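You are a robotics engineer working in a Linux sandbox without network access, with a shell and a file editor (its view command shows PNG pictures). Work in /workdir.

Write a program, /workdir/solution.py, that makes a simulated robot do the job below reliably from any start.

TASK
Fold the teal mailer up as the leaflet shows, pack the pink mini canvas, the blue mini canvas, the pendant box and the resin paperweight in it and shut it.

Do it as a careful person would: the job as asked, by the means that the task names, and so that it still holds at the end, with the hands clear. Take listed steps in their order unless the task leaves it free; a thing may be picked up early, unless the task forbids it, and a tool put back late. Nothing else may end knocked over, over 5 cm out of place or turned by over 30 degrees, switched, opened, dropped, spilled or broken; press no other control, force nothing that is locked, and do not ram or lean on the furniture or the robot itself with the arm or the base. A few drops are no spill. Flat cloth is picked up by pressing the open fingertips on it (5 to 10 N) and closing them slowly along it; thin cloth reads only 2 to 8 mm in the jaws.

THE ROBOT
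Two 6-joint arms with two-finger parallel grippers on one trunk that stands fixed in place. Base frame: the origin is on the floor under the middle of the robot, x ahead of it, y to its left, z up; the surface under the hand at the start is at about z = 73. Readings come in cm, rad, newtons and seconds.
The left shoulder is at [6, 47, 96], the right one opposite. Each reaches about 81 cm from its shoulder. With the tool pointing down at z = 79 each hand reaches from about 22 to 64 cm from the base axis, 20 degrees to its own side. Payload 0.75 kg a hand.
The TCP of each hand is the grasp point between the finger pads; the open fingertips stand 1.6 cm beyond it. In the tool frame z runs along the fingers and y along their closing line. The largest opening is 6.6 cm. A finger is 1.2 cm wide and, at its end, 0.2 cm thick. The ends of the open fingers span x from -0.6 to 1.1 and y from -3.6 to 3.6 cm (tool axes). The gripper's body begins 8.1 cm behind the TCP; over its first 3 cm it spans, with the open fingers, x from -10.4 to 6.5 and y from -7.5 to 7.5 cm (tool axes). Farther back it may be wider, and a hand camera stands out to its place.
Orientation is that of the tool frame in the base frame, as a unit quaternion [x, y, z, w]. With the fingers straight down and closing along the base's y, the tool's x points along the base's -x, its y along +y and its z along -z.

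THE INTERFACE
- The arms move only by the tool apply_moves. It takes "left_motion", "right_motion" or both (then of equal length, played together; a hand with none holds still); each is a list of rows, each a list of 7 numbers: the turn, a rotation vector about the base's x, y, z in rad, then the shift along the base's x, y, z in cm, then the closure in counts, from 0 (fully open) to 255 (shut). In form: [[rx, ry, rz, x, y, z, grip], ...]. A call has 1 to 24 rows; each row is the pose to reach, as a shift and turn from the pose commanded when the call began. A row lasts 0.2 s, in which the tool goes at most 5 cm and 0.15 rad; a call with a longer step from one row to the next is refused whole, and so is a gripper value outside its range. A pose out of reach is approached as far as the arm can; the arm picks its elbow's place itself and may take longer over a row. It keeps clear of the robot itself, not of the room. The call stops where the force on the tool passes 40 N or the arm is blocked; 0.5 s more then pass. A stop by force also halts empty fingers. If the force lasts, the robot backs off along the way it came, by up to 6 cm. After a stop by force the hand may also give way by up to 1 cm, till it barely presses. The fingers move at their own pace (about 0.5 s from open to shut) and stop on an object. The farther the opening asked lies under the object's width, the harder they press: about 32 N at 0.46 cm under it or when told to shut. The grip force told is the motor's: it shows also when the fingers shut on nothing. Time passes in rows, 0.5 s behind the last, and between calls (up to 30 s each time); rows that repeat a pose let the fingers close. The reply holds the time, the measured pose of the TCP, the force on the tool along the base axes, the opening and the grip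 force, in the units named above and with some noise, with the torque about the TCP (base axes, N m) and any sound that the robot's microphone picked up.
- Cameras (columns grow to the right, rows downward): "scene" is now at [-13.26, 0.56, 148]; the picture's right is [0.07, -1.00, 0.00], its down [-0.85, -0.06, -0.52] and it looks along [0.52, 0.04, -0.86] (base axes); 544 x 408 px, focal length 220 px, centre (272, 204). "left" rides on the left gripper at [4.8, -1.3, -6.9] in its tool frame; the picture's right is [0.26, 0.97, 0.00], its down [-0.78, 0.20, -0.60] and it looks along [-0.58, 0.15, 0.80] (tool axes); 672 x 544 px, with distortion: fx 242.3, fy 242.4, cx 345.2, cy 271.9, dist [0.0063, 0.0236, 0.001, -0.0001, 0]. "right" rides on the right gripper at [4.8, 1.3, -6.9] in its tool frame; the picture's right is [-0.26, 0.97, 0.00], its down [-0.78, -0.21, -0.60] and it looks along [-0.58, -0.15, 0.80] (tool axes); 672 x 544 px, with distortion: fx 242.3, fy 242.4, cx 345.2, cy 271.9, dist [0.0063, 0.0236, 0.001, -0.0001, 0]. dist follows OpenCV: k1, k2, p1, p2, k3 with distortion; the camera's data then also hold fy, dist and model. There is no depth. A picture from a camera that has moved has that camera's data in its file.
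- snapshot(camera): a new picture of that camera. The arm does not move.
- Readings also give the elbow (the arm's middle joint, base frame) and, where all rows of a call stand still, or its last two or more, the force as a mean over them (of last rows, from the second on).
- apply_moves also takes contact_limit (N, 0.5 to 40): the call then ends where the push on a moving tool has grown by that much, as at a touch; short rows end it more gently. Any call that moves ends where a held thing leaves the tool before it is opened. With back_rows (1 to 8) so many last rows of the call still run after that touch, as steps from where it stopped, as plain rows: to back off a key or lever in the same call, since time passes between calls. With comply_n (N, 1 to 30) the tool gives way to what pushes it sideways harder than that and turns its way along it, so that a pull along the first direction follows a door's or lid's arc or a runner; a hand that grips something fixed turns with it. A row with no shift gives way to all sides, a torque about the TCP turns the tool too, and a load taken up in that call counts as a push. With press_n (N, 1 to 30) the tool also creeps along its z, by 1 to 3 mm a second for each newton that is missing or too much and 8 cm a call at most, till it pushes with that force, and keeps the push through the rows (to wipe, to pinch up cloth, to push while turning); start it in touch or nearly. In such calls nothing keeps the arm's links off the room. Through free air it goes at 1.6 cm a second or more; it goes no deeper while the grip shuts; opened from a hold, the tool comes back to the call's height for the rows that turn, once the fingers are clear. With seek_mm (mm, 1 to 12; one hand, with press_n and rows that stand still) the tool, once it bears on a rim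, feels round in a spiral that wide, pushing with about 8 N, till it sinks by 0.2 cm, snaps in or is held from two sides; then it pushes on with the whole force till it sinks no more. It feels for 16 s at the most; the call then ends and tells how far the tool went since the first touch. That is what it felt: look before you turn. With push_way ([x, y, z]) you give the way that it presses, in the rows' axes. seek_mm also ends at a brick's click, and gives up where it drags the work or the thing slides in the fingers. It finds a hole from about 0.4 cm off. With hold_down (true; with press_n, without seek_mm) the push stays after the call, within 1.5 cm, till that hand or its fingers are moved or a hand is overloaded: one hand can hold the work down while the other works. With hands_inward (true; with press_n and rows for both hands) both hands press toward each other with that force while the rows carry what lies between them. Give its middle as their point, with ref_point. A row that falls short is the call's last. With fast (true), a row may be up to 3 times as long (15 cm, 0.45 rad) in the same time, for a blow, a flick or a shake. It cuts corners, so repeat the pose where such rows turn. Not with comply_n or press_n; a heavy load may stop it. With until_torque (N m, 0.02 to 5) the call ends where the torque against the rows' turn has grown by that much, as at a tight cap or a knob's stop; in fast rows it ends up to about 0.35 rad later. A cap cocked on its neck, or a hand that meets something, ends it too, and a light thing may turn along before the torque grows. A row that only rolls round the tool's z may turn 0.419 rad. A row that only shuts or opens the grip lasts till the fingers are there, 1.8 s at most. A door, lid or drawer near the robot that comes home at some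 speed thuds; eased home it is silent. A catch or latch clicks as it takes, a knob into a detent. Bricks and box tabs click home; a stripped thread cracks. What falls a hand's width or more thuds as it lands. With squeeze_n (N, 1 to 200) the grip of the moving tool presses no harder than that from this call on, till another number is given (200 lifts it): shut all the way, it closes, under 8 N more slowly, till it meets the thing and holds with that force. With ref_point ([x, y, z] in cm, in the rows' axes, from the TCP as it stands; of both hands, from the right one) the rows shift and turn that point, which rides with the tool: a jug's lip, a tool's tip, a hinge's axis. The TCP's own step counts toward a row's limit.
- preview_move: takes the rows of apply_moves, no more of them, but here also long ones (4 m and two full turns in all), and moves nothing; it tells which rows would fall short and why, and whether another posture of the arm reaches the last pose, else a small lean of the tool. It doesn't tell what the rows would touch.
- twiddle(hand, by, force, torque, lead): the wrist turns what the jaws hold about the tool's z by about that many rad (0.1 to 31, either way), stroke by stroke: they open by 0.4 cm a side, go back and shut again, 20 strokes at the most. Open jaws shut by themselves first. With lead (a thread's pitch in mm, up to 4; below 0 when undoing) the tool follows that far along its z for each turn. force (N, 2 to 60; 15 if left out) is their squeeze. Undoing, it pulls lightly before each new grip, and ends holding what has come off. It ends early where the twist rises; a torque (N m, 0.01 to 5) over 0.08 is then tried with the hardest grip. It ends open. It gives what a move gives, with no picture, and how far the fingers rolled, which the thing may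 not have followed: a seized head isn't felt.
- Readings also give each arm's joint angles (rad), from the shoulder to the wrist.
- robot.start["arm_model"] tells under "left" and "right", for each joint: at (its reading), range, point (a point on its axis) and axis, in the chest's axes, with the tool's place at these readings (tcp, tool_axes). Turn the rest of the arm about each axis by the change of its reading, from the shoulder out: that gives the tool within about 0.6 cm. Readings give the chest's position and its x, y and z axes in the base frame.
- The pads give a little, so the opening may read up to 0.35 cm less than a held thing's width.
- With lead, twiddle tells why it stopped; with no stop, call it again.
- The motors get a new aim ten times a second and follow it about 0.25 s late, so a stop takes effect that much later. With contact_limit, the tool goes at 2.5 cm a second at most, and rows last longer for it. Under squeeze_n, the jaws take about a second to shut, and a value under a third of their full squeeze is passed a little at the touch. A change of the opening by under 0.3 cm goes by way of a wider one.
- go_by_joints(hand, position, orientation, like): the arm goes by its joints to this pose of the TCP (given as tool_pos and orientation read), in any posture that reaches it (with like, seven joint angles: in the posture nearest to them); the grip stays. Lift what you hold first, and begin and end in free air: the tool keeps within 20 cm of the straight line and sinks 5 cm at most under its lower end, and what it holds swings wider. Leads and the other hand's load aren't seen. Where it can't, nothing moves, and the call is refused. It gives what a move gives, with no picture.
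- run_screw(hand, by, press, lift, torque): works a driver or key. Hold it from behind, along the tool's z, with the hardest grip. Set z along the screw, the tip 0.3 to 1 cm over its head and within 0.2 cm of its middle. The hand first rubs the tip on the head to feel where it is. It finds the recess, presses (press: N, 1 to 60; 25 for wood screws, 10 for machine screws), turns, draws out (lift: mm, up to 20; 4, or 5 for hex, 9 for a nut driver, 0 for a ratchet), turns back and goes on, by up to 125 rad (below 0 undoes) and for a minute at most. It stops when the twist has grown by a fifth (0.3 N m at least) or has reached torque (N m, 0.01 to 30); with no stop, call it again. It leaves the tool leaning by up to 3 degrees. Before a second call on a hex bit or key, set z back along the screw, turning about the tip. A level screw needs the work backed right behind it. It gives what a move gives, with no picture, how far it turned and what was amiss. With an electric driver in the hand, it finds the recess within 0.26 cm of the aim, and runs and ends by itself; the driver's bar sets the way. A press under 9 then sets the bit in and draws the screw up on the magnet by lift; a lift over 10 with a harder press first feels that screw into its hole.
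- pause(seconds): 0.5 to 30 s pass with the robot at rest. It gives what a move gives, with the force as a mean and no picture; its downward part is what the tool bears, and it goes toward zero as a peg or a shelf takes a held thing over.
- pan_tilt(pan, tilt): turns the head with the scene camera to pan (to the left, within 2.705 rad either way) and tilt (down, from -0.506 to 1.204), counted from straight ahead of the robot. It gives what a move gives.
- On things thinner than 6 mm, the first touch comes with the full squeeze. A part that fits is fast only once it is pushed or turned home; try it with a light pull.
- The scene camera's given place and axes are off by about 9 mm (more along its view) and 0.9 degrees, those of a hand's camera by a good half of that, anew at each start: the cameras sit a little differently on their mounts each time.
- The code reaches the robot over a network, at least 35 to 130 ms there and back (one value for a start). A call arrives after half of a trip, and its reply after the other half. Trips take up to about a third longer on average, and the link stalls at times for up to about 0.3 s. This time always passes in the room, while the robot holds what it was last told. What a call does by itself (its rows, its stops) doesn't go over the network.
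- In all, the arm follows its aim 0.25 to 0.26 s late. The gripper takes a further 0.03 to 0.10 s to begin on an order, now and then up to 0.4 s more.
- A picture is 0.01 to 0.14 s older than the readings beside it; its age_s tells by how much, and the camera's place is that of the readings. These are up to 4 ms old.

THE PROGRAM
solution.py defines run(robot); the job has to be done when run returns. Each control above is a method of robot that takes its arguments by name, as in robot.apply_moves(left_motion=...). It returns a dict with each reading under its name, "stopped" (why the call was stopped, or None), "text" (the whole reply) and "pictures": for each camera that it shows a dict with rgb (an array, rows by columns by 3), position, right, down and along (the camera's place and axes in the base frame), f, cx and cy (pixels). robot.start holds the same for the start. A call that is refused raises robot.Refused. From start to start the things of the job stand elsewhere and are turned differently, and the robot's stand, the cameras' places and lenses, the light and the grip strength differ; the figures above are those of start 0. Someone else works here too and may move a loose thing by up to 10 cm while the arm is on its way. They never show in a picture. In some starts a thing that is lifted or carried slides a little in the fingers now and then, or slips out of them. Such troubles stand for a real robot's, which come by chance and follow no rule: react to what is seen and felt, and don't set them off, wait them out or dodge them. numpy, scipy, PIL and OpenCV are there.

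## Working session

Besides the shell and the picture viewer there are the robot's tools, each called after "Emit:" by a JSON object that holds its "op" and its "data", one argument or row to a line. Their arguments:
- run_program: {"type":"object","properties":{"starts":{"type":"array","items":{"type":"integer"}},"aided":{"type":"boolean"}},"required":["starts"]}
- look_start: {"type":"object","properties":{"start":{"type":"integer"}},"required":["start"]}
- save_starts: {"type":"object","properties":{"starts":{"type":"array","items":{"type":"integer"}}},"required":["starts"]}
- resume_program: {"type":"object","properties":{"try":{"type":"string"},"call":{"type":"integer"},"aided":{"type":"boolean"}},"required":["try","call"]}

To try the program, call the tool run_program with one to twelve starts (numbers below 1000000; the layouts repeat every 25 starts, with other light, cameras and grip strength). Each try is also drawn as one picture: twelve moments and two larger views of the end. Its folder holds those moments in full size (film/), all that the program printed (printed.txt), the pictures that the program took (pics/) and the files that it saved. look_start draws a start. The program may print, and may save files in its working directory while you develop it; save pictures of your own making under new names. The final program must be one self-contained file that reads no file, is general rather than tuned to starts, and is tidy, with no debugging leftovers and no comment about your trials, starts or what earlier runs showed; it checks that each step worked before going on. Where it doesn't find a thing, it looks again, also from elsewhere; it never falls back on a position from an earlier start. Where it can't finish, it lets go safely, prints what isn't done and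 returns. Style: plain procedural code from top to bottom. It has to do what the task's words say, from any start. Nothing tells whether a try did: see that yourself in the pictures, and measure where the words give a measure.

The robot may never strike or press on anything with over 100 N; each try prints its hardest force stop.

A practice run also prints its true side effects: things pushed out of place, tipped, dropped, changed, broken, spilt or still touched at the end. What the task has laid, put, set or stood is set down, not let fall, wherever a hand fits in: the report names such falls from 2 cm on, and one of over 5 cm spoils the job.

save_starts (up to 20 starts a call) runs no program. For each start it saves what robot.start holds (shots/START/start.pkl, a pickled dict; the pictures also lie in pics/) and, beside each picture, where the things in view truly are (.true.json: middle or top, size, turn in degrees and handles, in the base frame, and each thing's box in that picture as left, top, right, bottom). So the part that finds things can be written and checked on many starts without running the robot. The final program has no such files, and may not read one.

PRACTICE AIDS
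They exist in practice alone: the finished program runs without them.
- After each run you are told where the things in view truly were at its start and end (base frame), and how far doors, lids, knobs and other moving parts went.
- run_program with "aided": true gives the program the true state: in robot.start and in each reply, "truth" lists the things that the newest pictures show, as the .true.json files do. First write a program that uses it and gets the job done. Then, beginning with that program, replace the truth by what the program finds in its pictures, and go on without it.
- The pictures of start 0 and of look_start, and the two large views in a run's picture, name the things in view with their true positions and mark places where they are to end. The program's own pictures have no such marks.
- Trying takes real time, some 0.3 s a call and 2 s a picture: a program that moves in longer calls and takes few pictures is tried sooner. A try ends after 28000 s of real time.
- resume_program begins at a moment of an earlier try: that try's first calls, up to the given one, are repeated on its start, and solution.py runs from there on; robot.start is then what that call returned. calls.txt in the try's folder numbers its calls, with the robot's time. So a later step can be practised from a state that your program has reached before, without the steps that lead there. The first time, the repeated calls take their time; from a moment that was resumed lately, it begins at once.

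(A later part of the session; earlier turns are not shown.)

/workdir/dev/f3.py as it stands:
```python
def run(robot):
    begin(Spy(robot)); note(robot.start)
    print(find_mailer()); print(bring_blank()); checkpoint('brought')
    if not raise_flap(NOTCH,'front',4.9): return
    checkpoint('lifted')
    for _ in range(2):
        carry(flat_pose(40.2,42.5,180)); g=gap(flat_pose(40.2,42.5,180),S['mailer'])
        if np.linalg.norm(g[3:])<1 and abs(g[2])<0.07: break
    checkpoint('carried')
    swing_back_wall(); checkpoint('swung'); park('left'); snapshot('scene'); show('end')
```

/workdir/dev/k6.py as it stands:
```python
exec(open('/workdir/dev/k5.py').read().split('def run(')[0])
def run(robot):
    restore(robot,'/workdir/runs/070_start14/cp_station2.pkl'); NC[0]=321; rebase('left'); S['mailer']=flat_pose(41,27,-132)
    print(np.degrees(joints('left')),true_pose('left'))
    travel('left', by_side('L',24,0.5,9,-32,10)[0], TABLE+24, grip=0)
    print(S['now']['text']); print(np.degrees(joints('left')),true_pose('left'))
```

```bash
cd /workdir/dev; ls; wc -l p_*.py dbg.py j1.py k5.py k6.py f3.py; cat mk.sh last.sh; cat p_head.py p_model.py
```

```text
all.png
dbg.py
e1.py
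e10.py
e11.py
e2.py
e3.py
e4.py
e5.py
e6.py
e7.py
e8.py
e9.py
f1.py
f2.py
f3.py
f4.py
f5.py
f6.py
f7.py
f8.py
f9.py
g1.py
g2.py
h1.py
hs.py
i1.py
i2.py
i3.py
j1.py
j10.py
j11.py
j12.py
j13.py
j14.py
j15.py
j2.py
j3.py
j4.py
j5.py
j6.py
j7.py
j8.py
j9.py
k1.py
k2.py
k3.py
k4.py
k5.py
k6.py
last.sh
lk.py
m.png
m0.png
mk.sh
mont.py
off.py
old_ops1.py
p_arm.py
p_finger.py
p_head.py
p_look.py
p_model.py
p_move.py
p_ops.py
p_see.py
parts.py
post.pkl
r1.py
r2.py
summ.py
t1.py
t10.py
t11.py
t12.py
t13.py
t14.py
t15.py
t16.py
t17.py
t18.py
t19.py
t2.py
t20.py
t21.py
t22.py
t3.py
t4.py
t5.py
t6.py
t7.py
t8.py
t9.py
top.py
u.py
v.py
x0.py
   44 p_arm.py
   63 p_finger.py
   32 p_head.py
  104 p_look.py
  232 p_model.py
  131 p_move.py
  404 p_ops.py
   65 p_see.py
   58 dbg.py
   30 j1.py
   96 k5.py
    6 k6.py
   10 f3.py
 1275 total
#!/bin/bash
cd /workdir/dev; cat p_head.py p_model.py p_see.py p_finger.py p_arm.py p_move.py p_look.py p_ops.py dbg.py "$@" > ../solution.py; python3 -m py_compile ../solution.py; date
#!/bin/bash
# last.sh [grep -v pattern] : logs of the newest run
cd /workdir; date; n=$(ls -d runs/* | tail -1 | sed 's/_.*//'); for d in ${n}_*; do echo "== $d"; grep -v -E "${1:-^$}" $d/log.txt | cut -c1-${2:-230}; done
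import cv2
import numpy as np
from scipy.spatial.transform import Rotation as Rot

HANDS = ('left', 'right')
UP = np.array([0.0, 0.0, 1.0])
S = {}


def unit(v):
    return np.array(v, float) / np.linalg.norm(v)


def turn_about(axis, degrees):
    return cv2.Rodrigues(unit(axis) * np.radians(degrees))[0]


def frame(along, closing):
    """A tool orientation with the fingers along one direction, closing as nearly as can be along another."""
    z = unit(along)
    y = unit(closing - z * (np.array(closing) @ z))
    return np.c_[np.cross(y, z), y, z]


def flat_pose(x, y, yaw):
    return pose(turn_about(UP, yaw), [x, y, TABLE])


def yaw_of(T):
    return np.degrees(np.arctan2(T[1, 0], T[0, 0]))


# ---------------------------------------------------------------- the mailer's shape
# Mailer frame: origin under the middle of the floor panel, x along the long side, y toward the lid.
CARD = 0.28
TABLE = 73.0


def mirrored(half):
    return half + [(-x, y) for x, y in reversed(half)]


def make_panels():
    """name -> (parent, point on the crease, axis of the fold, outline in the flat blank)"""
    panels = {
        'floor': (None, None, None, mirrored([(9.82, -5.9), (9.82, 5.9)])),
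        'front': ('floor', (0, -5.9), (-1, 0), mirrored([(0.4, -10.62), (0.9, -11.05), (1.08, -11.62), (9.5, -11.62), (9.5, -5.9)])),
        'back': ('floor', (0, 5.9), (1, 0), mirrored([(9.5, 5.9), (9.5, 11.7)])),
        'lid': ('back', (0, 11.7), (1, 0), mirrored([(8.67, 11.7), (8.67, 23.15)])),
        'tuck': ('lid', (0, 23.15), (1, 0), mirrored([(8.2, 23.15), (8.2, 26.1), (7.95, 27.05), (7.25, 27.85), (6.1, 28.25)])),
    }
    ear = [(9.5, 6.15), (14.5, 6.15), (14.88, 6.53), (14.88, 9.8), (12.45, 11.18), (9.5, 11.4)]
    for s, side in ((-1, 'L'), (1, 'R')):
        for name, parent, x0, outline in (
                ('fear', 'front', 9.5, [(x, -y) for x, y in ear]),
                ('bear', 'back', 9.5, ear),
                ('outer', 'floor', 9.82, [(9.82, -5.9), (15.64, -5.9), (15.64, 5.9), (9.82, 5.9)]),
                ('top', 'outer' + side, 15.64, [(15.64, -5.58), (16.32, -5.58), (16.32, 5.58), (15.64, 5.58)]),
                ('inner', 'top' + side, 16.32, [(16.32, -5.55), (21.75, -5.35), (21.75, 5.35), (16.32, 5.55)]),
                ('wing', 'lid', 8.67, [(8.67, 11.85), (9.8, 12.12), (11.0, 12.9), (12.2, 14.35), (13.55, 16.8), (13.55, 20.7), (8.67, 22.42)])):
            panels[name + side] = (parent, (s * x0, 0), (0, -s), [(s * x, y) for x, y in outline])
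    return panels


PANELS = make_panels()
NAMES = list(PANELS)
SLOTS = [[(sx * x, sy * y) for x, y in ((8.89, 1.86), (9.35, 1.86), (9.35, 4.29), (8.89, 4.29))] for sx in (-1, 1) for sy in (-1, 1)]


def make_chart():
    """A raster of the flat blank (20 cells a cm) that holds each panel's number, and points along all panel edges."""
    chart = np.full((900, 960), -1, np.int8)
    rim = []
    for k, name in enumerate(NAMES):
        for hole, outline in enumerate([PANELS[name][3]] + (SLOTS if name == 'floor' else [])):
            poly = np.array(outline, float)
            cv2.fillPoly(chart, [np.round((poly + (24, 14)) * 320).astype(np.int32)], -1 if hole else k, shift=4)
            ahead = np.roll(poly, -1, 0)
            turn = np.sign(np.sum(poly[:, 0] * ahead[:, 1] - poly[:, 1] * ahead[:, 0])) * (-1 if hole else 1)
            for a, b in zip(poly, ahead):
                length = np.linalg.norm(b - a)
                along = (b - a) / length
                count = int(length / 0.4)
                rim += [(k, *(a + (b - a) * (i + 0.5) / count), *along, turn) for i in range(count)]
    return chart, np.array(rim)


CHART, RIM = make_chart()


def fold(angles):
    """Each panel's turn and shift in the mailer frame, for crease angles in degrees."""
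    turns, shifts = {'floor': np.eye(3)}, {'floor': np.array([0, 0, CARD / 2])}
    for name in NAMES[1:]:
        parent, point, axis, _ = PANELS[name]
        turn = cv2.Rodrigues(np.array([*axis, 0.0]) * np.radians(angles.get(name, 0.0)))[0]
        point = np.array([*point, 0.0])
        turns[name] = turns[parent] @ turn
        shifts[name] = shifts[parent] + turns[parent] @ (point - turn @ point)
    return np.array([turns[n] for n in NAMES]), np.array([shifts[n] for n in NAMES])


def on_panel(angles, name, x, y, up=0.0):
    """Where the blank's point (x, y) lies in the mailer frame."""
    turns, shifts = fold(angles)
    k = NAMES.index(name)
    return turns[k] @ [x, y, up] + shifts[k]


def cast(shape, eye, rays):
    """The panel that each ray meets first (-1 for none)."""
    first, nearest = np.full(len(rays), -1), np.full(len(rays), np.inf)
    for k, (turn, shift) in enumerate(zip(*shape)):
        o, d = (eye - shift) @ turn, rays @ turn
        t = (np.sign(o[2]) * CARD / 2 - o[2]) / np.where(np.abs(d[:, 2]) < 1e-9, 1e-9, d[:, 2])
        col = np.clip((o[0] + t * d[:, 0] + 24) * 20 + 0.5, 0, 959).astype(int)
        row = np.clip((o[1] + t * d[:, 1] + 14) * 20 + 0.5, 0, 899).astype(int)
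        hit = (CHART[row, col] == k) & (t > 0) & (t < nearest)
        first[hit], nearest[hit] = k, t[hit]
    return first


# ---------------------------------------------------------------- cameras
# A pose is a 4 x 4 matrix; a camera's columns are the picture's right, its down, its view and its place.
def pose(turn, place):
    T = np.eye(4)
    T[:3, :3], T[:3, 3] = turn, place
    return T


def nudge(v):
    return pose(cv2.Rodrigues(np.array(v[:3], float))[0], v[3:6])


def camera_of(pic):
    u, _, vt = np.linalg.svd(np.array([pic['right'], pic['down'], pic['along']], float).T)
    return pose(u @ vt, pic['position'])


def distort(pic, x, y):
    k1, k2, p1, p2, k3 = pic.get('dist', (0, 0, 0, 0, 0))
    r = np.minimum(x * x + y * y, 6.0)
    g = 1 + r * (k1 + r * (k2 + r * k3))
    return x * g + 2 * p1 * x * y + p2 * (r + 2 * x * x), y * g + p1 * (r + 2 * y * y) + 2 * p2 * x * y


def project(pic, cam, points):
    c = (np.asarray(points, float) - cam[:3, 3]) @ cam[:3, :3]
    z = np.maximum(c[..., 2], 1e-2)
    x, y = distort(pic, c[..., 0] / z, c[..., 1] / z)
    return np.stack([pic['f'] * x + pic['cx'], pic.get('fy', pic['f']) * y + pic['cy']], -1)


def rays_of(pic, cam, pixels):
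    x0, y0 = (pixels[:, 0] - pic['cx']) / pic['f'], (pixels[:, 1] - pic['cy']) / pic.get('fy', pic['f'])
    x0, y0 = np.clip(x0, -2.2, 2.2), np.clip(y0, -2.2, 2.2)
    x, y = x0, y0
    for _ in range(12):
        xd, yd = distort(pic, x, y)
        x, y = x + 0.55 * (x0 - xd), y + 0.55 * (y0 - yd)
    return np.c_[x, y, np.ones_like(x)] @ cam[:3, :3].T


def sample(image, pixels):
    pixels = np.clip(pixels, -1e4, 1e4).astype(np.float32)
    return cv2.remap(image, pixels[..., 0], pixels[..., 1], cv2.INTER_LINEAR, borderMode=cv2.BORDER_REPLICATE)


def in_picture(pic, pixels, margin):
    h, w = pic['rgb'].shape[:2]
    return (pixels[..., 0] > margin) & (pixels[..., 0] < w - 1 - margin) & (pixels[..., 1] > margin) & (pixels[..., 1] < h - 1 - margin)


def channels(pic):
    """Adds to a picture how teal and how bright each pixel is, with the table's colour taken as white."""
    if 'teal' not in pic:
        rgb = cv2.GaussianBlur(pic['rgb'].astype(np.float32), (0, 0), 0.7)
        flat = rgb[::4, ::4].reshape(-1, 3)
        pale = flat[flat.min(1) > 0.6 * flat.max(1)]
        pale = pale[pale.sum(1) >= np.percentile(pale.sum(1), 75)] if len(pale) > 50 else flat
        pic['white'] = rgb / np.maximum(np.median(pale, 0), 60).astype(np.float32)
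        pic['teal'] = (pic['white'][..., 1] + pic['white'][..., 2]) / 2 - pic['white'][..., 0]
        pic['light'] = pic['white'].mean(2)
        pic['is_teal'] = (pic['teal'] > 0.05) & (pic['teal'] > 0.35 * pic['light'])
    return pic


# ---------------------------------------------------------------- fitting the mailer to a picture
def rim_points(shape, eye, rim):
    """Points on the panels' edges, on the face that the eye sees, and the edges' directions."""
    k = rim[:, 0].astype(int)
    turns, shifts = shape[0][k], shape[1][k]
    face = np.sign(np.einsum('ij,ij->i', eye - shifts, turns[:, :, 2]))
    points = np.einsum('ijk,ik->ij', turns, np.c_[rim[:, 1:3], face * CARD / 2]) + shifts
    return points, np.einsum('ijk,ik->ij', turns[:, :, :2], rim[:, 3:5]), face


def outline_in(pic, cam, angles):
    """The edge points that lie on the mailer's outline in this picture, with their pixels and outward normals."""
    shape = fold(angles)
    points, along, face = rim_points(shape, cam[:3, 3], RIM)
    uv = project(pic, cam, points)
    step = project(pic, cam, points + 0.05 * along) - uv
    scale = np.linalg.norm(step, axis=1) + 1e-9
    normal = np.c_[-step[:, 1], step[:, 0]] / scale[:, None] * (face * RIM[:, 5])[:, None]
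    keep = in_picture(pic, uv, 6) & ((points - cam[:3, 3]) @ cam[:3, 2] > 1) & (scale > 0.03)
    for off, want in ((-1.5, RIM[:, 0]), (2.0, -1), (4.0, -1)):
        keep &= cast(shape, cam[:3, 3], rays_of(pic, cam, uv + off * normal)) == want
    return RIM[keep], uv[keep], normal[keep]


def find_edges(pic, uv, normal, reach):
    """Along each normal, the nearest step from teal to something pale. Gives its offset and whether there is one."""
    offs = np.arange(-reach - 7, reach + 8.0)
    line = uv[:, None] + offs[None, :, None] * normal[:, None]
    teal, light = sample(pic['teal'], line), sample(pic['light'], line)
    inside = sample(pic['is_teal'].astype(np.float32), line) > 0.5
    drop = np.zeros_like(teal)
    drop[:, 1:-1] = teal[:, :-2] - teal[:, 2:]
    mid = np.arange(7, len(offs) - 7)
    pale = np.max([light[:, mid + i] - np.maximum(teal[:, mid + i], 0) for i in (2, 4, 7)], 0)
    good = ((drop[:, mid] >= drop[:, mid - 1]) & (drop[:, mid] > drop[:, mid + 1]) & (drop[:, mid] > 0.2 * teal[:, mid - 3])
            & inside[:, mid - 3] & (teal[:, mid + 3] < 0.45 * teal[:, mid - 3]) & (pale > 0.33) & in_picture(pic, line[:, mid], 3))
    best = mid[np.argmin(np.where(good, np.abs(offs[mid]), 1e3), 1)]
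    rows = np.arange(len(uv))
    a, b, c = (drop[rows, best + i] for i in (-1, 0, 1))
    return offs[best] + np.clip(0.5 * (a - c) / np.minimum(a - 2 * b + c, -1e-6), -0.5, 0.5), good.any(1)


def fit_view(pic, cam, angles, loose, slack, reaches=(24, 14, 8, 5, 3, 3)):
    """Moves the camera (given in the mailer frame) and the loose creases till the outline matches the picture.
    loose: crease -> doubt in degrees; slack: 6 doubts of the mailer's pose, in rad and cm.
    Gives the camera, the angles and how many outline points matched, of how many."""
    channels(pic)
    free = list(loose)
    doubt = np.r_[slack, [loose[n] for n in free]]

    def state(v):
        w = v * doubt
        return nudge(w) @ cam, {**angles, **{n: angles.get(n, 0.0) + d for n, d in zip(free, w[6:])}}

    v, matched, total = np.zeros(len(doubt)), 0, 0
    for reach in reaches:
        rim, uv, normal = outline_in(pic, *state(v))
        if len(rim) < 8:
            return cam, angles, 0, len(rim)
        off, found = find_edges(pic, uv, normal, reach)
        total = len(rim)
        rim, goal, normal = rim[found], (uv + off[:, None] * normal)[found], normal[found]
        if len(rim) < 8:
            return cam, angles, 0, total

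        def miss(u):
            c, a = state(u)
            return np.sum((project(pic, c, rim_points(fold(a), c[:3, 3], rim)[0]) - goal) * normal, 1)

        for _ in range(3):
            e = miss(v)
            J = np.array([(miss(v + 1e-3 * d) - e) / 1e-3 for d in np.eye(len(v))]).T
            width = max(0.7, reach / 4)
            w = 0.3 / width ** 2 / (1 + (e / width) ** 2)
            v = v - np.linalg.solve(J.T @ (J * w[:, None]) + np.eye(len(v)), J.T @ (w * e) + v)
        matched = int(np.sum(np.abs(miss(v)) < 1.3))
    return (*state(v), matched, total)
```

```bash
cd /workdir/dev; cat p_arm.py p_move.py
```

```text
# ---------------------------------------------------------------- the arm's geometry
JOINTS = [0, 1, 3, 4, 5, 6]


def arm_chain(model, chest):
    """Joint readings, points, axes and limits, and the tool's pose at these readings, in the base frame."""
    u, _, vt = np.linalg.svd(np.array(model['tool_axes'], float).T)
    axes = np.array(model['axis'], float)[JOINTS]
    return {'at': np.array(model['at'])[JOINTS], 'points': np.array(model['point'])[JOINTS] + chest,
            'axes': axes / np.linalg.norm(axes, axis=1)[:, None], 'range': np.array(model['range'])[JOINTS],
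            'tool': pose(u @ vt, np.array(model['tcp']) + chest)}


def forward(chain, q):
    """The tool's pose at the joint angles q, and the joints' axes and points."""
    T, axes, points = np.eye(4), [], []
    for axis, point, angle in zip(chain['axes'], chain['points'], q - chain['at']):
        axes.append(T[:3, :3] @ axis)
        points.append(T[:3, :3] @ point + T[:3, 3])
        turn = cv2.Rodrigues(axis * angle)[0]
        T = T @ pose(turn, point - turn @ point)
    return T @ chain['tool'], np.array(axes), np.array(points)


def jacobian(T, axes, points):
    return np.r_[axes.T, np.cross(axes, T[:3, 3] - points).T]


def gap(goal, T):
    """The turn and the shift that take T to the goal."""
    return np.r_[Rot.from_matrix(goal[:3, :3] @ T[:3, :3].T).as_rotvec(), goal[:3, 3] - T[:3, 3]]


def inverse(chain, goal, q):
    """Joint angles near q for a pose, and by how many cm they miss it."""
    weight = np.array([20, 20, 20, 1, 1, 1.0])
    for _ in range(40):
        T, axes, points = forward(chain, q)
        e, J = gap(goal, T) * weight, jacobian(T, axes, points) * weight[:, None]
        if np.linalg.norm(e) < 2e-3:
            break
        dq = np.linalg.solve(J.T @ J + 0.3 * np.eye(6), J.T @ e)
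        q = np.clip(q + dq / max(1, np.abs(dq).max() / 0.3), chain['range'][:, 0], chain['range'][:, 1])
    return q, np.linalg.norm(e)
# ---------------------------------------------------------------- moving the hands
def counts(opening):
    return int(np.clip(round(255 * (1 - opening / 6.6)), 0, 255))


def note(reply):
    if 'left_tool_pos' in reply:
        S['now'] = reply
    return reply


def read_pose(hand):
    return pose(Rot.from_quat(S['now'][hand + '_orientation']).as_matrix(), S['now'][hand + '_tool_pos'])


def true_pose(hand):
    """The reading, corrected by what the hand's camera has shown."""
    T = read_pose(hand)
    return pose(T[:3, :3] @ S['twist'][hand], T[:3, 3] + S['shift'][hand])


def joints(hand):
    return np.array(S['now'][hand + '_joint angles'])[JOINTS]


def as_read(hand, T):
    """What the readings say when the tool truly is at T."""
    return pose(T[:3, :3] @ S['twist'][hand].T, T[:3, 3] - S['shift'][hand])


def between(T, goal, step, turn):
    g = gap(goal, T)
    n = int(max(np.linalg.norm(g[3:]) / step, np.linalg.norm(g[:3]) / turn)) + 1
    return [pose(cv2.Rodrigues(g[:3] * i / n)[0] @ T[:3, :3], T[:3, 3] + g[3:] * i / n) for i in range(1, n + 1)]


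def rebase(hand):
    """Takes the hand's present miss as an error to be made up, not as a load."""
    S['aim'][hand] = inverse(S['chain'][hand], read_pose(hand), joints(hand))[0]


def commands_through(hand, way, step, turn, led):
    """The poses to command, a row apart, for a way of (pose, grip) points. Each joint may be led by its dead band."""
    chain, q, lead, band = S['chain'][hand], S['aim'][hand], S['lead'][hand], S['band'][hand]
    T = forward(chain, q)[0]
    last = forward(chain, q + lead)[0]
    out = [(last, S['grip'][hand])]
    for goal, grip in way:
        S['grip'][hand] = S['grip'][hand] if grip is None else grip
        for T in between(T, as_read(hand, goal), step, turn):
            ahead = inverse(chain, T, q)[0]
            q, lead = ahead, np.clip(lead + 12 * led * (ahead - q), -band, band)
            out += [(C, S['grip'][hand]) for C in between(out[-1][0], forward(chain, q + lead)[0], 4.8, 0.145)]
    S['aim'][hand], S['lead'][hand] = q, lead
    return out


def play(ways, step=3.5, turn=0.125, touching=False, led=True, **options):
    """Takes one or both hands through their ways. A hand that is touching keeps its aim, so it presses but does not wind up."""
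    plans = {hand: commands_through(hand, way, step, turn, led) for hand, way in ways.items()}
    count = max(len(plan) for plan in plans.values())
    plans = {hand: plan + plan[-1:] * (count - len(plan)) for hand, plan in plans.items()}
    for i in range(0, count - 1, 24):
        motions = {hand + '_motion': [[*map(float, gap(C, plan[i][0])), grip] for C, grip in plan[i + 1:i + 25]] for hand, plan in plans.items()}
        reply = note(S['robot'].apply_moves(**motions, **options))
        if reply['stopped']:
            break
    for hand in HANDS:
        if reply['stopped']:
            S['lead'][hand] = np.zeros(6)
        if reply['stopped'] or (hand in plans and not touching):
            rebase(hand)
    return not reply['stopped']


def move(hand, *goals, grip=None, **options):
    return play({hand: [(goal, grip) for goal in goals]}, **options)


def aim_of(hand):
    T = forward(S['chain'][hand], S['aim'][hand])[0]
    return pose(T[:3, :3] @ S['twist'][hand], T[:3, 3] + S['shift'][hand])


def settle(hand, goal, near=0.2, tries=2):
    """Corrects the hand's pose in free air till it is near the goal."""
    for _ in range(tries):
        g = gap(goal, true_pose(hand))
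        if np.linalg.norm(g[3:]) < near and np.linalg.norm(g[:3]) < 0.12 * near:
            break
        move(hand, goal)
    return np.linalg.norm(gap(goal, true_pose(hand))[3:])


def shifted(T, by):
    return pose(T[:3, :3], T[:3, 3] + by)


def tip_of(finger=0, opening=6.6):
    """A fingertip in the tool frame: finger is -1 or 1 for one of them, 0 for the middle between them."""
    return np.array([0.36, finger * opening / 2, 1.64])


def at(point, turn, tip):
    """The tool's pose that puts the tip at a point, both point and turn being given in the mailer frame."""
    return S['mailer'] @ pose(turn, np.array(point, float) - turn @ tip)


def where(hand, tip):
    """The tip's place in the mailer frame."""
    return (np.linalg.inv(S['mailer']) @ true_pose(hand) @ [*tip, 1])[:3]


def wait(seconds):
    note(S['robot'].pause(seconds=seconds))


def snapshot(camera):
    return note(S['robot'].snapshot(camera=camera))['pictures'][camera]


def begin(robot):
    S.update(robot=robot, now=robot.start, grip={h: 0 for h in HANDS}, twist={h: np.eye(3) for h in HANDS},
             shift={h: np.zeros(3) for h in HANDS}, angles={}, mount={}, usual={h: np.eye(3) for h in HANDS})
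    S['chain'] = {h: arm_chain(robot.start['arm_model'][h], np.array(robot.start['chest position'])) for h in HANDS}
    S.update(aim={}, lead={h: np.zeros(6) for h in HANDS}, band={h: np.radians([0.15, 1.15, 0.4, 0.2, 0.35, 0.15]) for h in HANDS})
    for hand in HANDS:
        rebase(hand)
        S['mount'][hand] = fit_mount(robot.start['pictures'][hand], nominal_mount(hand), robot.start[hand + '_grip_width'])[0]
```

```bash
cd /workdir/dev; cat p_see.py p_finger.py p_look.py dbg.py
```

```text
# ---------------------------------------------------------------- finding the mailer
def silhouette_miss(pic, cam, angles):
    """How many of a grid of pixels gainsay this shape of the mailer."""
    if 'grid' not in channels(pic):
        h, w = pic['teal'].shape
        step = 2 if w < 600 else 6
        v, u = np.mgrid[2:h:step, 2:w:step].reshape(2, -1)
        pale = (pic['light'] > 0.4) & ~pic['is_teal']
        pic['grid'] = rays_of(pic, np.eye(4), np.c_[u, v].astype(float)), pic['is_teal'][v, u], pale[v, u]
    rays, teal, pale = pic['grid']
    hit = cast(fold(angles), cam[:3, 3], rays @ cam[:3, :3].T) >= 0
    return int(np.sum(hit & pale) + np.sum(~hit & teal))


def search_mailer(pic, angles, xs, ys, yaws):
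    """The poses on a grid at which the mailer covers most teal in a picture of the scene camera, best first."""
    cam, shape = camera_of(channels(pic)), fold(angles)
    score = cv2.GaussianBlur(pic['is_teal'] - 1.0 * ((pic['light'] > 0.4) & ~pic['is_teal']), (0, 0), 1.2).astype(np.float32)
    row, col = np.mgrid[8:900:32, 12:960:32].reshape(2, -1)
    k = CHART[row, col]
    flat = np.c_[col / 20 - 24, row / 20 - 14, 0 * row][k >= 0]
    points = np.einsum('ijk,ik->ij', shape[0][k[k >= 0]], flat) + shape[1][k[k >= 0]]
    places = np.array([(x, y, TABLE) for x in xs for y in ys])
    found = []
    for yaw in yaws:
        total = sample(score, project(pic, cam, places[:, None] + points @ turn_about(UP, yaw).T)).mean(1)
        found.append((total.max(), flat_pose(*places[total.argmax(), :2], yaw)))
    return [T for _, T in sorted(found, key=lambda f: -f[0])]


def level(T):
    return flat_pose(T[0, 3], T[1, 3], yaw_of(T))


def mailer_in_scene(pic, angles, near=None):
    """The mailer's pose in a picture of the scene camera, or None."""
    if near is None:
        grid = np.arange(20, 64, 1.5), np.arange(-14, 60, 1.5), np.arange(-180, 180, 6)
    else:
        span = np.arange(-15, 15.1, 1.25)
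        grid = near[0, 3] + span, near[1, 3] + span, yaw_of(near) + np.arange(-60, 61, 6)
    fits = []
    for T in search_mailer(pic, angles, *grid)[:4]:
        cam, _, matched, total = fit_view(pic, np.linalg.inv(T) @ camera_of(pic), angles, {}, [0.004, 0.004, 0.1, 2, 2, 0.6], (6, 4, 3, 3))
        fits.append((matched, total, level(camera_of(pic) @ np.linalg.inv(cam))))
    matched, total, T = max(fits, key=lambda f: f[0])
    return T if matched > 0.3 * total and matched > 40 else None


def fit_hand_view(pic, cam, angles, loose, wide):
    """Fits the mailer to a hand camera's picture, and tries other angles for the loose creases."""
    slack = [0.02 * wide, 0.02 * wide, 0.05 * wide, 1.2 * wide, 1.2 * wide, 0.5 * wide]
    reaches = (40, 28, 18, 12, 8, 5, 3, 3) if wide > 1 else (20, 12, 8, 5, 3, 3)
    best = fit_view(pic, cam, angles, {n: min(d, 8) for n, d in loose.items()}, slack, reaches)
    tried = {**dict.fromkeys(loose, 0.0), **best[1]}
    for name, doubt in loose.items():
        if doubt > 8:
            options = [a for a in angles.get(name, 0.0) + np.arange(-doubt, doubt + 1, 6.0) if a > -6] + [tried[name]]
            tried[name] = min(options, key=lambda a: silhouette_miss(pic, best[0], {**tried, name: a}))
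    if any(tried[name] != best[1].get(name) for name in loose):
        other = fit_view(pic, best[0], tried, {n: min(d, 8) for n, d in loose.items()}, slack, reaches[-5:])
        best = min(best, other, key=lambda f: silhouette_miss(pic, f[0], f[1]))
    return best
# ---------------------------------------------------------------- where the hand camera sits on the hand
# Two straight edges of a shut finger in the tool frame (a point at the tip, and the slopes dx/dz and dy/dz) and the tip's own edge.
FINGER = [0.844, 0.195, 1.64, -0.208, -0.416, -0.127, -0.007, 0.35, -0.095]


def finger_edges(opening, shape=FINGER):
    """Short pieces (start, end) along the fingers' outlines, each with a point inside the finger."""
    x1, y1, z1, dx1, dy1, x0, y0, dx0, dy0 = shape
    pieces = []
    for s in (-1, 1):
        def at(x, y, z):
            return [x, s * (opening / 2 + y), z]
        for d in np.linspace(0.35, 4.0, 16):
            inside = at(0.25, 0.1 * d, z1 - d)
            pieces.append([at(x1 - dx1 * e, y1 - dy1 * e, z1 - e) for e in (d, d + 0.1)] + [inside])
            pieces.append([at(x0 - dx0 * e, y0 - dy0 * e, z1 - e) for e in (d, d + 0.1)] + [inside])
        for f in np.linspace(0.25, 0.7, 8):
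            pieces.append([at(x0 + (x1 - x0) * e, 0.0, z1) for e in (f, f + 0.05)] + [at(0.25, 0.2, z1 - 1)])
    return np.array(pieces)


def finger_steps(pic, mount, pieces, reach):
    """Where the dark fingers end along the normals of the pieces: pixels, normals, and whether it is clear there."""
    a, b, inside = project(pic, mount, pieces).transpose(1, 0, 2)
    normal = (b - a)[:, ::-1] * (1, -1) / np.linalg.norm(b - a, axis=1)[:, None]
    normal *= np.sign(np.sum(normal * (a - inside), 1))[:, None]
    offs = np.arange(-reach - 3, reach + 4.0)
    top = sample(channels(pic)['white'].max(2), a[:, None] + offs[None, :, None] * normal[:, None])
    mid = np.arange(3, len(offs) - 3)
    rise = np.zeros_like(top)
    rise[:, 1:-1] = top[:, 2:] - top[:, :-2]
    good = ((rise[:, mid] >= rise[:, mid - 1]) & (rise[:, mid] > rise[:, mid + 1]) & (top[:, mid - 3] < 0.33)
            & (top[:, mid + 3] > 1.7 * top[:, mid - 3]) & (top[:, mid + 3] > 0.33) & (rise[:, mid] > 0.06))
    best = mid[np.argmin(np.where(good, np.abs(offs[mid]), 1e3), 1)]
    p, q, r = (rise[np.arange(len(a)), best + i] for i in (-1, 0, 1))
    off = offs[best] + np.clip(0.5 * (p - r) / np.minimum(p - 2 * q + r, -1e-6), -0.5, 0.5)
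    return a + off[:, None] * normal, normal, good.any(1)


def fit_mount(pic, mount, opening):
    """The camera's true pose in the tool frame, from the open fingers' outlines; and the share of them that matched."""
    pieces = finger_edges(opening)
    doubt = np.array([0.01, 0.01, 0.01, 0.4, 0.4, 0.4])
    v = np.zeros(6)
    for reach in (45, 30, 20, 12, 6, 4, 3):
        goal, normal, found = finger_steps(pic, mount @ nudge(v * doubt), pieces, reach)

        def miss(u):
            return np.sum((project(pic, mount @ nudge(u * doubt), pieces[:, 0]) - goal) * normal, 1)[found]

        for _ in range(4):
            e = miss(v)
            J = np.array([(miss(v + 1e-3 * d) - e) / 1e-3 for d in np.eye(6)]).T
            width = max(0.6, reach / 4)
            w = 0.5 / width ** 2 / (1 + (e / width) ** 2)
            v = v - np.linalg.solve(J.T @ (J * w[:, None]) + np.eye(6), J.T @ (w * e) + v)
    return mount @ nudge(v * doubt), np.sum(np.abs(miss(v)) < 1.2) / len(pieces)


def nominal_mount(hand):
    s = 1 if hand == 'left' else -1
    along, right = np.array([-0.577, 0.153 * s, 0.802]), np.array([0.256 * s, 0.967, 0.0])
    return camera_of({'right': right, 'down': np.cross(along, right), 'along': along, 'position': [4.8, -1.28 * s, -6.93]})


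# ---------------------------------------------------------------- getting about
PARK = {'left': pose(frame(-UP, [0, 1, 0]), [31, 62, 104]), 'right': pose(frame(-UP, [0, 1, 0]), [30, -45, 103])}


def sine(degrees):
    return np.sin(np.radians(degrees))


def cosine(degrees):
    return np.cos(np.radians(degrees))


def wrap(degrees):
    return (degrees + 180) % 360 - 180


def posture(hand, T):
    """Joint angles for a pose, with the elbow up, and by how many cm they miss it."""
    chain, goal = S['chain'][hand], as_read(hand, T)
    wrist = goal[:3, 3] - 20 * goal[:3, 2] - chain['points'][0]
    seed = np.array([-np.arctan2(wrist[1], wrist[0]), 0.2, 1.5, 0, 1.4, 0])
    fits = [inverse(chain, goal, seed + [0, 0, 0, 0, 0, roll]) for roll in (0, -2, 2)]
    return min(fits, key=lambda f: f[1] + 0.05 * abs(f[0][3]))


def strain(hand, poses):
    """How badly the arm would miss a way through these poses; the wrist's roll counts a little."""
    q, worst = posture(hand, poses[0])
    T = as_read(hand, poses[0])
    for goal in poses:
        for T in between(T, as_read(hand, goal), 8, 0.3):
            q, miss = inverse(S['chain'][hand], T, q)
            worst = max(worst, miss + 0.03 * abs(q[5]) + 0.3 * max(0, abs(q[5]) - 2.85))
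    return worst


def raised(T, height):
    return shifted(T, UP * max(0, height - T[2, 3]))


def travel(hand, goal, height, grip=None):
    """Goes up to a height, across by the joints, and down to the goal."""
    up, over = raised(aim_of(hand), height), raised(goal, height)
    chain = S['chain'][hand]
    start, end = inverse(chain, as_read(hand, up), S['aim'][hand])[0], posture(hand, over)[0]
    count = int(np.abs(end - start).max() / 0.11) + 1
    way = [forward(chain, start + (end - start) * i / count)[0] for i in range(1, count + 1)]
    way = [raised(pose(T[:3, :3] @ S['twist'][hand], T[:3, 3] + S['shift'][hand]), height - 1) for T in way]
    return play({hand: [(up, None)] + [(T, grip) for T in way + [goal]]}, step=4.5, turn=0.14)


def park(hand):
    if np.linalg.norm(true_pose(hand)[:3, 3] - PARK[hand][:3, 3]) > 4:
        travel(hand, PARK[hand], 102)


# ---------------------------------------------------------------- keeping track of the mailer
def look(hand, loose=None, wide=1, mailer_moves=True):
    """Takes a picture with a hand's camera and corrects the creases, the hand's lean and height, and the mailer's pose
    (or, if that is known, all of the hand's pose). Tells whether the mailer was recognised."""
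    pic = snapshot(hand)
    guess = np.linalg.inv(S['mailer']) @ true_pose(hand) @ S['mount'][hand]
    cam, angles, matched, total = fit_hand_view(pic, guess, S['angles'], loose or {}, wide)
    S['fit'] = pic, cam, angles, matched, total
    if matched < max(25, 0.35 * total):
        return False
    S['angles'] = angles
    seen, read = cam @ np.linalg.inv(S['mount'][hand]), read_pose(hand)
    if mailer_moves:
        lean = np.cross(seen[2, :3], (read[:3, :3] @ S['usual'][hand])[2])
        S['twist'][hand] = S['usual'][hand] @ cv2.Rodrigues(lean)[0]
        S['shift'][hand] = UP * (TABLE + seen[2, 3] - read[2, 3])
        S['mailer'] = level(true_pose(hand) @ np.linalg.inv(seen))
    else:
        T = S['mailer'] @ seen
        S['twist'][hand], S['shift'][hand] = read[:3, :3].T @ T[:3, :3], T[:3, 3] - read[:3, 3]
    return True


def overview(height=17):
    """A pose from which the left hand's camera sees the mailer."""
    x, y = S['mailer'][:2, 3]
    return pose(frame(-UP, [0, 1, 0]), [np.clip(x - 5, 30, 48), max(y, 5), TABLE + height])


def find_mailer(loose=None):
    """Finds the mailer afresh: roughly with the head's camera, then with the left hand's."""
    for pan, tilt in ((0.45, 0.95), (0.1, 1.0), (0.75, 0.9)):
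        park('left')
        note(S['robot'].pan_tilt(pan=pan, tilt=tilt))
        T = mailer_in_scene(snapshot('scene'), S['angles'])
        if T is None:
            continue
        S['mailer'] = T
        travel('left', overview(27 if S['angles'].get('back', 0) > 20 else 17), 100, grip=0)
        if look('left', loose, 3):
            error = wrap(yaw_of(T) - yaw_of(S['mailer']))
            if abs(error) < 8:
                turn = true_pose('left')[:3, :3]
                S['twist']['left'] = S['usual']['left'] = S['twist']['left'] @ turn.T @ turn_about(UP, error) @ turn
                return look('left', loose)
    return False
import pickle,time,os
np.set_printoptions(precision=2,suppress=True,linewidth=200)
TR={}
_note=note
def note(r):
    for e in r.get('truth',[]): TR[e['name']]=e
    if 'truth' in r: S['truth']=r['truth']
    if 'heard' in r.get('text',''): print('   HEARD',NC[0],[l for l in r['text'].split('\n') if 'heard' in l])
    if r.get('stopped'): print('  STOP',NC[0],str(r['stopped'])[:130])
    elif 'text' in r:
        x=[l for l in extra(r) if 'heard' not in l]
        if x: print('   TEXT',NC[0],x)
    return _note(r)
SHORT={'front wall':'front','back wall':'back','lid':'lid','tuck flap':'tuck'}
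for _s,_S in (('left','L'),('right','R')):
    for _a,_b in (('front ear','fear'),('back ear','bear'),('outer wall','outer'),('wall top','top'),('inner wall','inner'),('lid wing','wing')): SHORT[_s+' '+_a]=_b+_S
def tangles(cur=True):
    return {SHORT[e['name'][12:]]:e['now'] for e in (S.get('truth',[]) if cur else TR.values()) if 'now' in e}
def fmt(d,lim=1.5): return ' '.join(f"{n}={a:.0f}" for n,a in sorted(d.items()) if abs(a)>=lim)
def angs():
    m=TR.get('teal mailer'); s='' if m is None else f"{m['centre']} y{m['yaw']:.0f} t{m['tilt']:.0f} "
    return s+fmt(tangles())
def extra(r):
    return [l[:260] for l in r['text'].split('\n') if not any(l.startswith(k) for k in ('t:','left_','right_','chest','head','left joints','right joints','stops so','stopped in'))]
def show(tag,h='left',tip=None):
    r=S['now']; tip=tip_of() if tip is None else tip
    print(f"{NC[0]} {tag} {h[0]} {where(h,tip).round(1)} F{np.array(r[h+'_ft_force']).round(0)} w{r[h+'_grip_width']:.1f} | {angs()}",*extra(r))
def true_mailer():
    m=TR['teal mailer']; S['mailer']=flat_pose(*m['centre'][:2],m['yaw'])
_look=look; NL=[0]
def look(hand,*a,**k):
    t=time.process_time(); M0=S['mailer']; A0=dict(S['angles']); g0=np.linalg.inv(M0)@true_pose(hand)@S['mount'][hand]
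    ok=_look(hand,*a,**k); pic,cam,ang,n,tot=S['fit']; M=S['mailer']; m=TR.get('teal mailer'); ta=tangles()
    e='' if m is None else f"err {M[:2,3]-m['centre'][:2]} {wrap(yaw_of(M)-m['yaw']):.1f}"
    d=' '.join(f"{q}={v:.0f}"+(f"({ta[q]:.0f})" if q in ta else '') for q,v in ang.items() if q in ((a[0] if a else k.get('loose')) or {}))
    print(f"{NC[0]} look{NL[0]} {hand[0]} {'ok' if ok else 'FAIL'} {n}/{tot} {e} {d} {time.process_time()-t:.1f}s")
    pickle.dump(dict(pic={q:v for q,v in pic.items() if q not in('white','teal','light','is_teal','grid')},guess=g0,before=A0,cam=cam,angles=ang,args=(a,k),truth=tangles(False),hand=hand,ok=ok),open(f'look{NL[0]:03d}.pkl','wb')); NL[0]+=1
    if not ok and CHEAT:
        snapshot('scene'); true_mailer(); S['angles'].update(tangles()); return True
    return ok
CHEAT=False
NC=[0]
class Spy:
    def __init__(s,r): s.r=r; s.start=r.start; s.Refused=r.Refused
    def __getattr__(s,n):
        def f(**k):
            NC[0]+=1; return getattr(s.r,n)(**k)
        return f
def checkpoint(name):
    print('CHECKPOINT',name,NC[0],'t',S['now']['t'])
    pickle.dump(({k:v for k,v in S.items() if k not in('robot','now','fit')},NC[0],TR),open(f'cp_{name}.pkl','wb'))
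def restore(robot,path):
    st,NC[0],tr=pickle.load(open(path,'rb')); S.update(st); TR.update(tr); S['robot']=Spy(robot); note(robot.start); S.setdefault('usual',dict(S['twist']))
_print=print; _log=open('log.txt','a')
def print(*a,**k): _print(*a,file=_log,flush=True)

def rep(t,tip=None,cam='left',h='left'):
    snapshot(cam); show(t,h,tip=tip)
```

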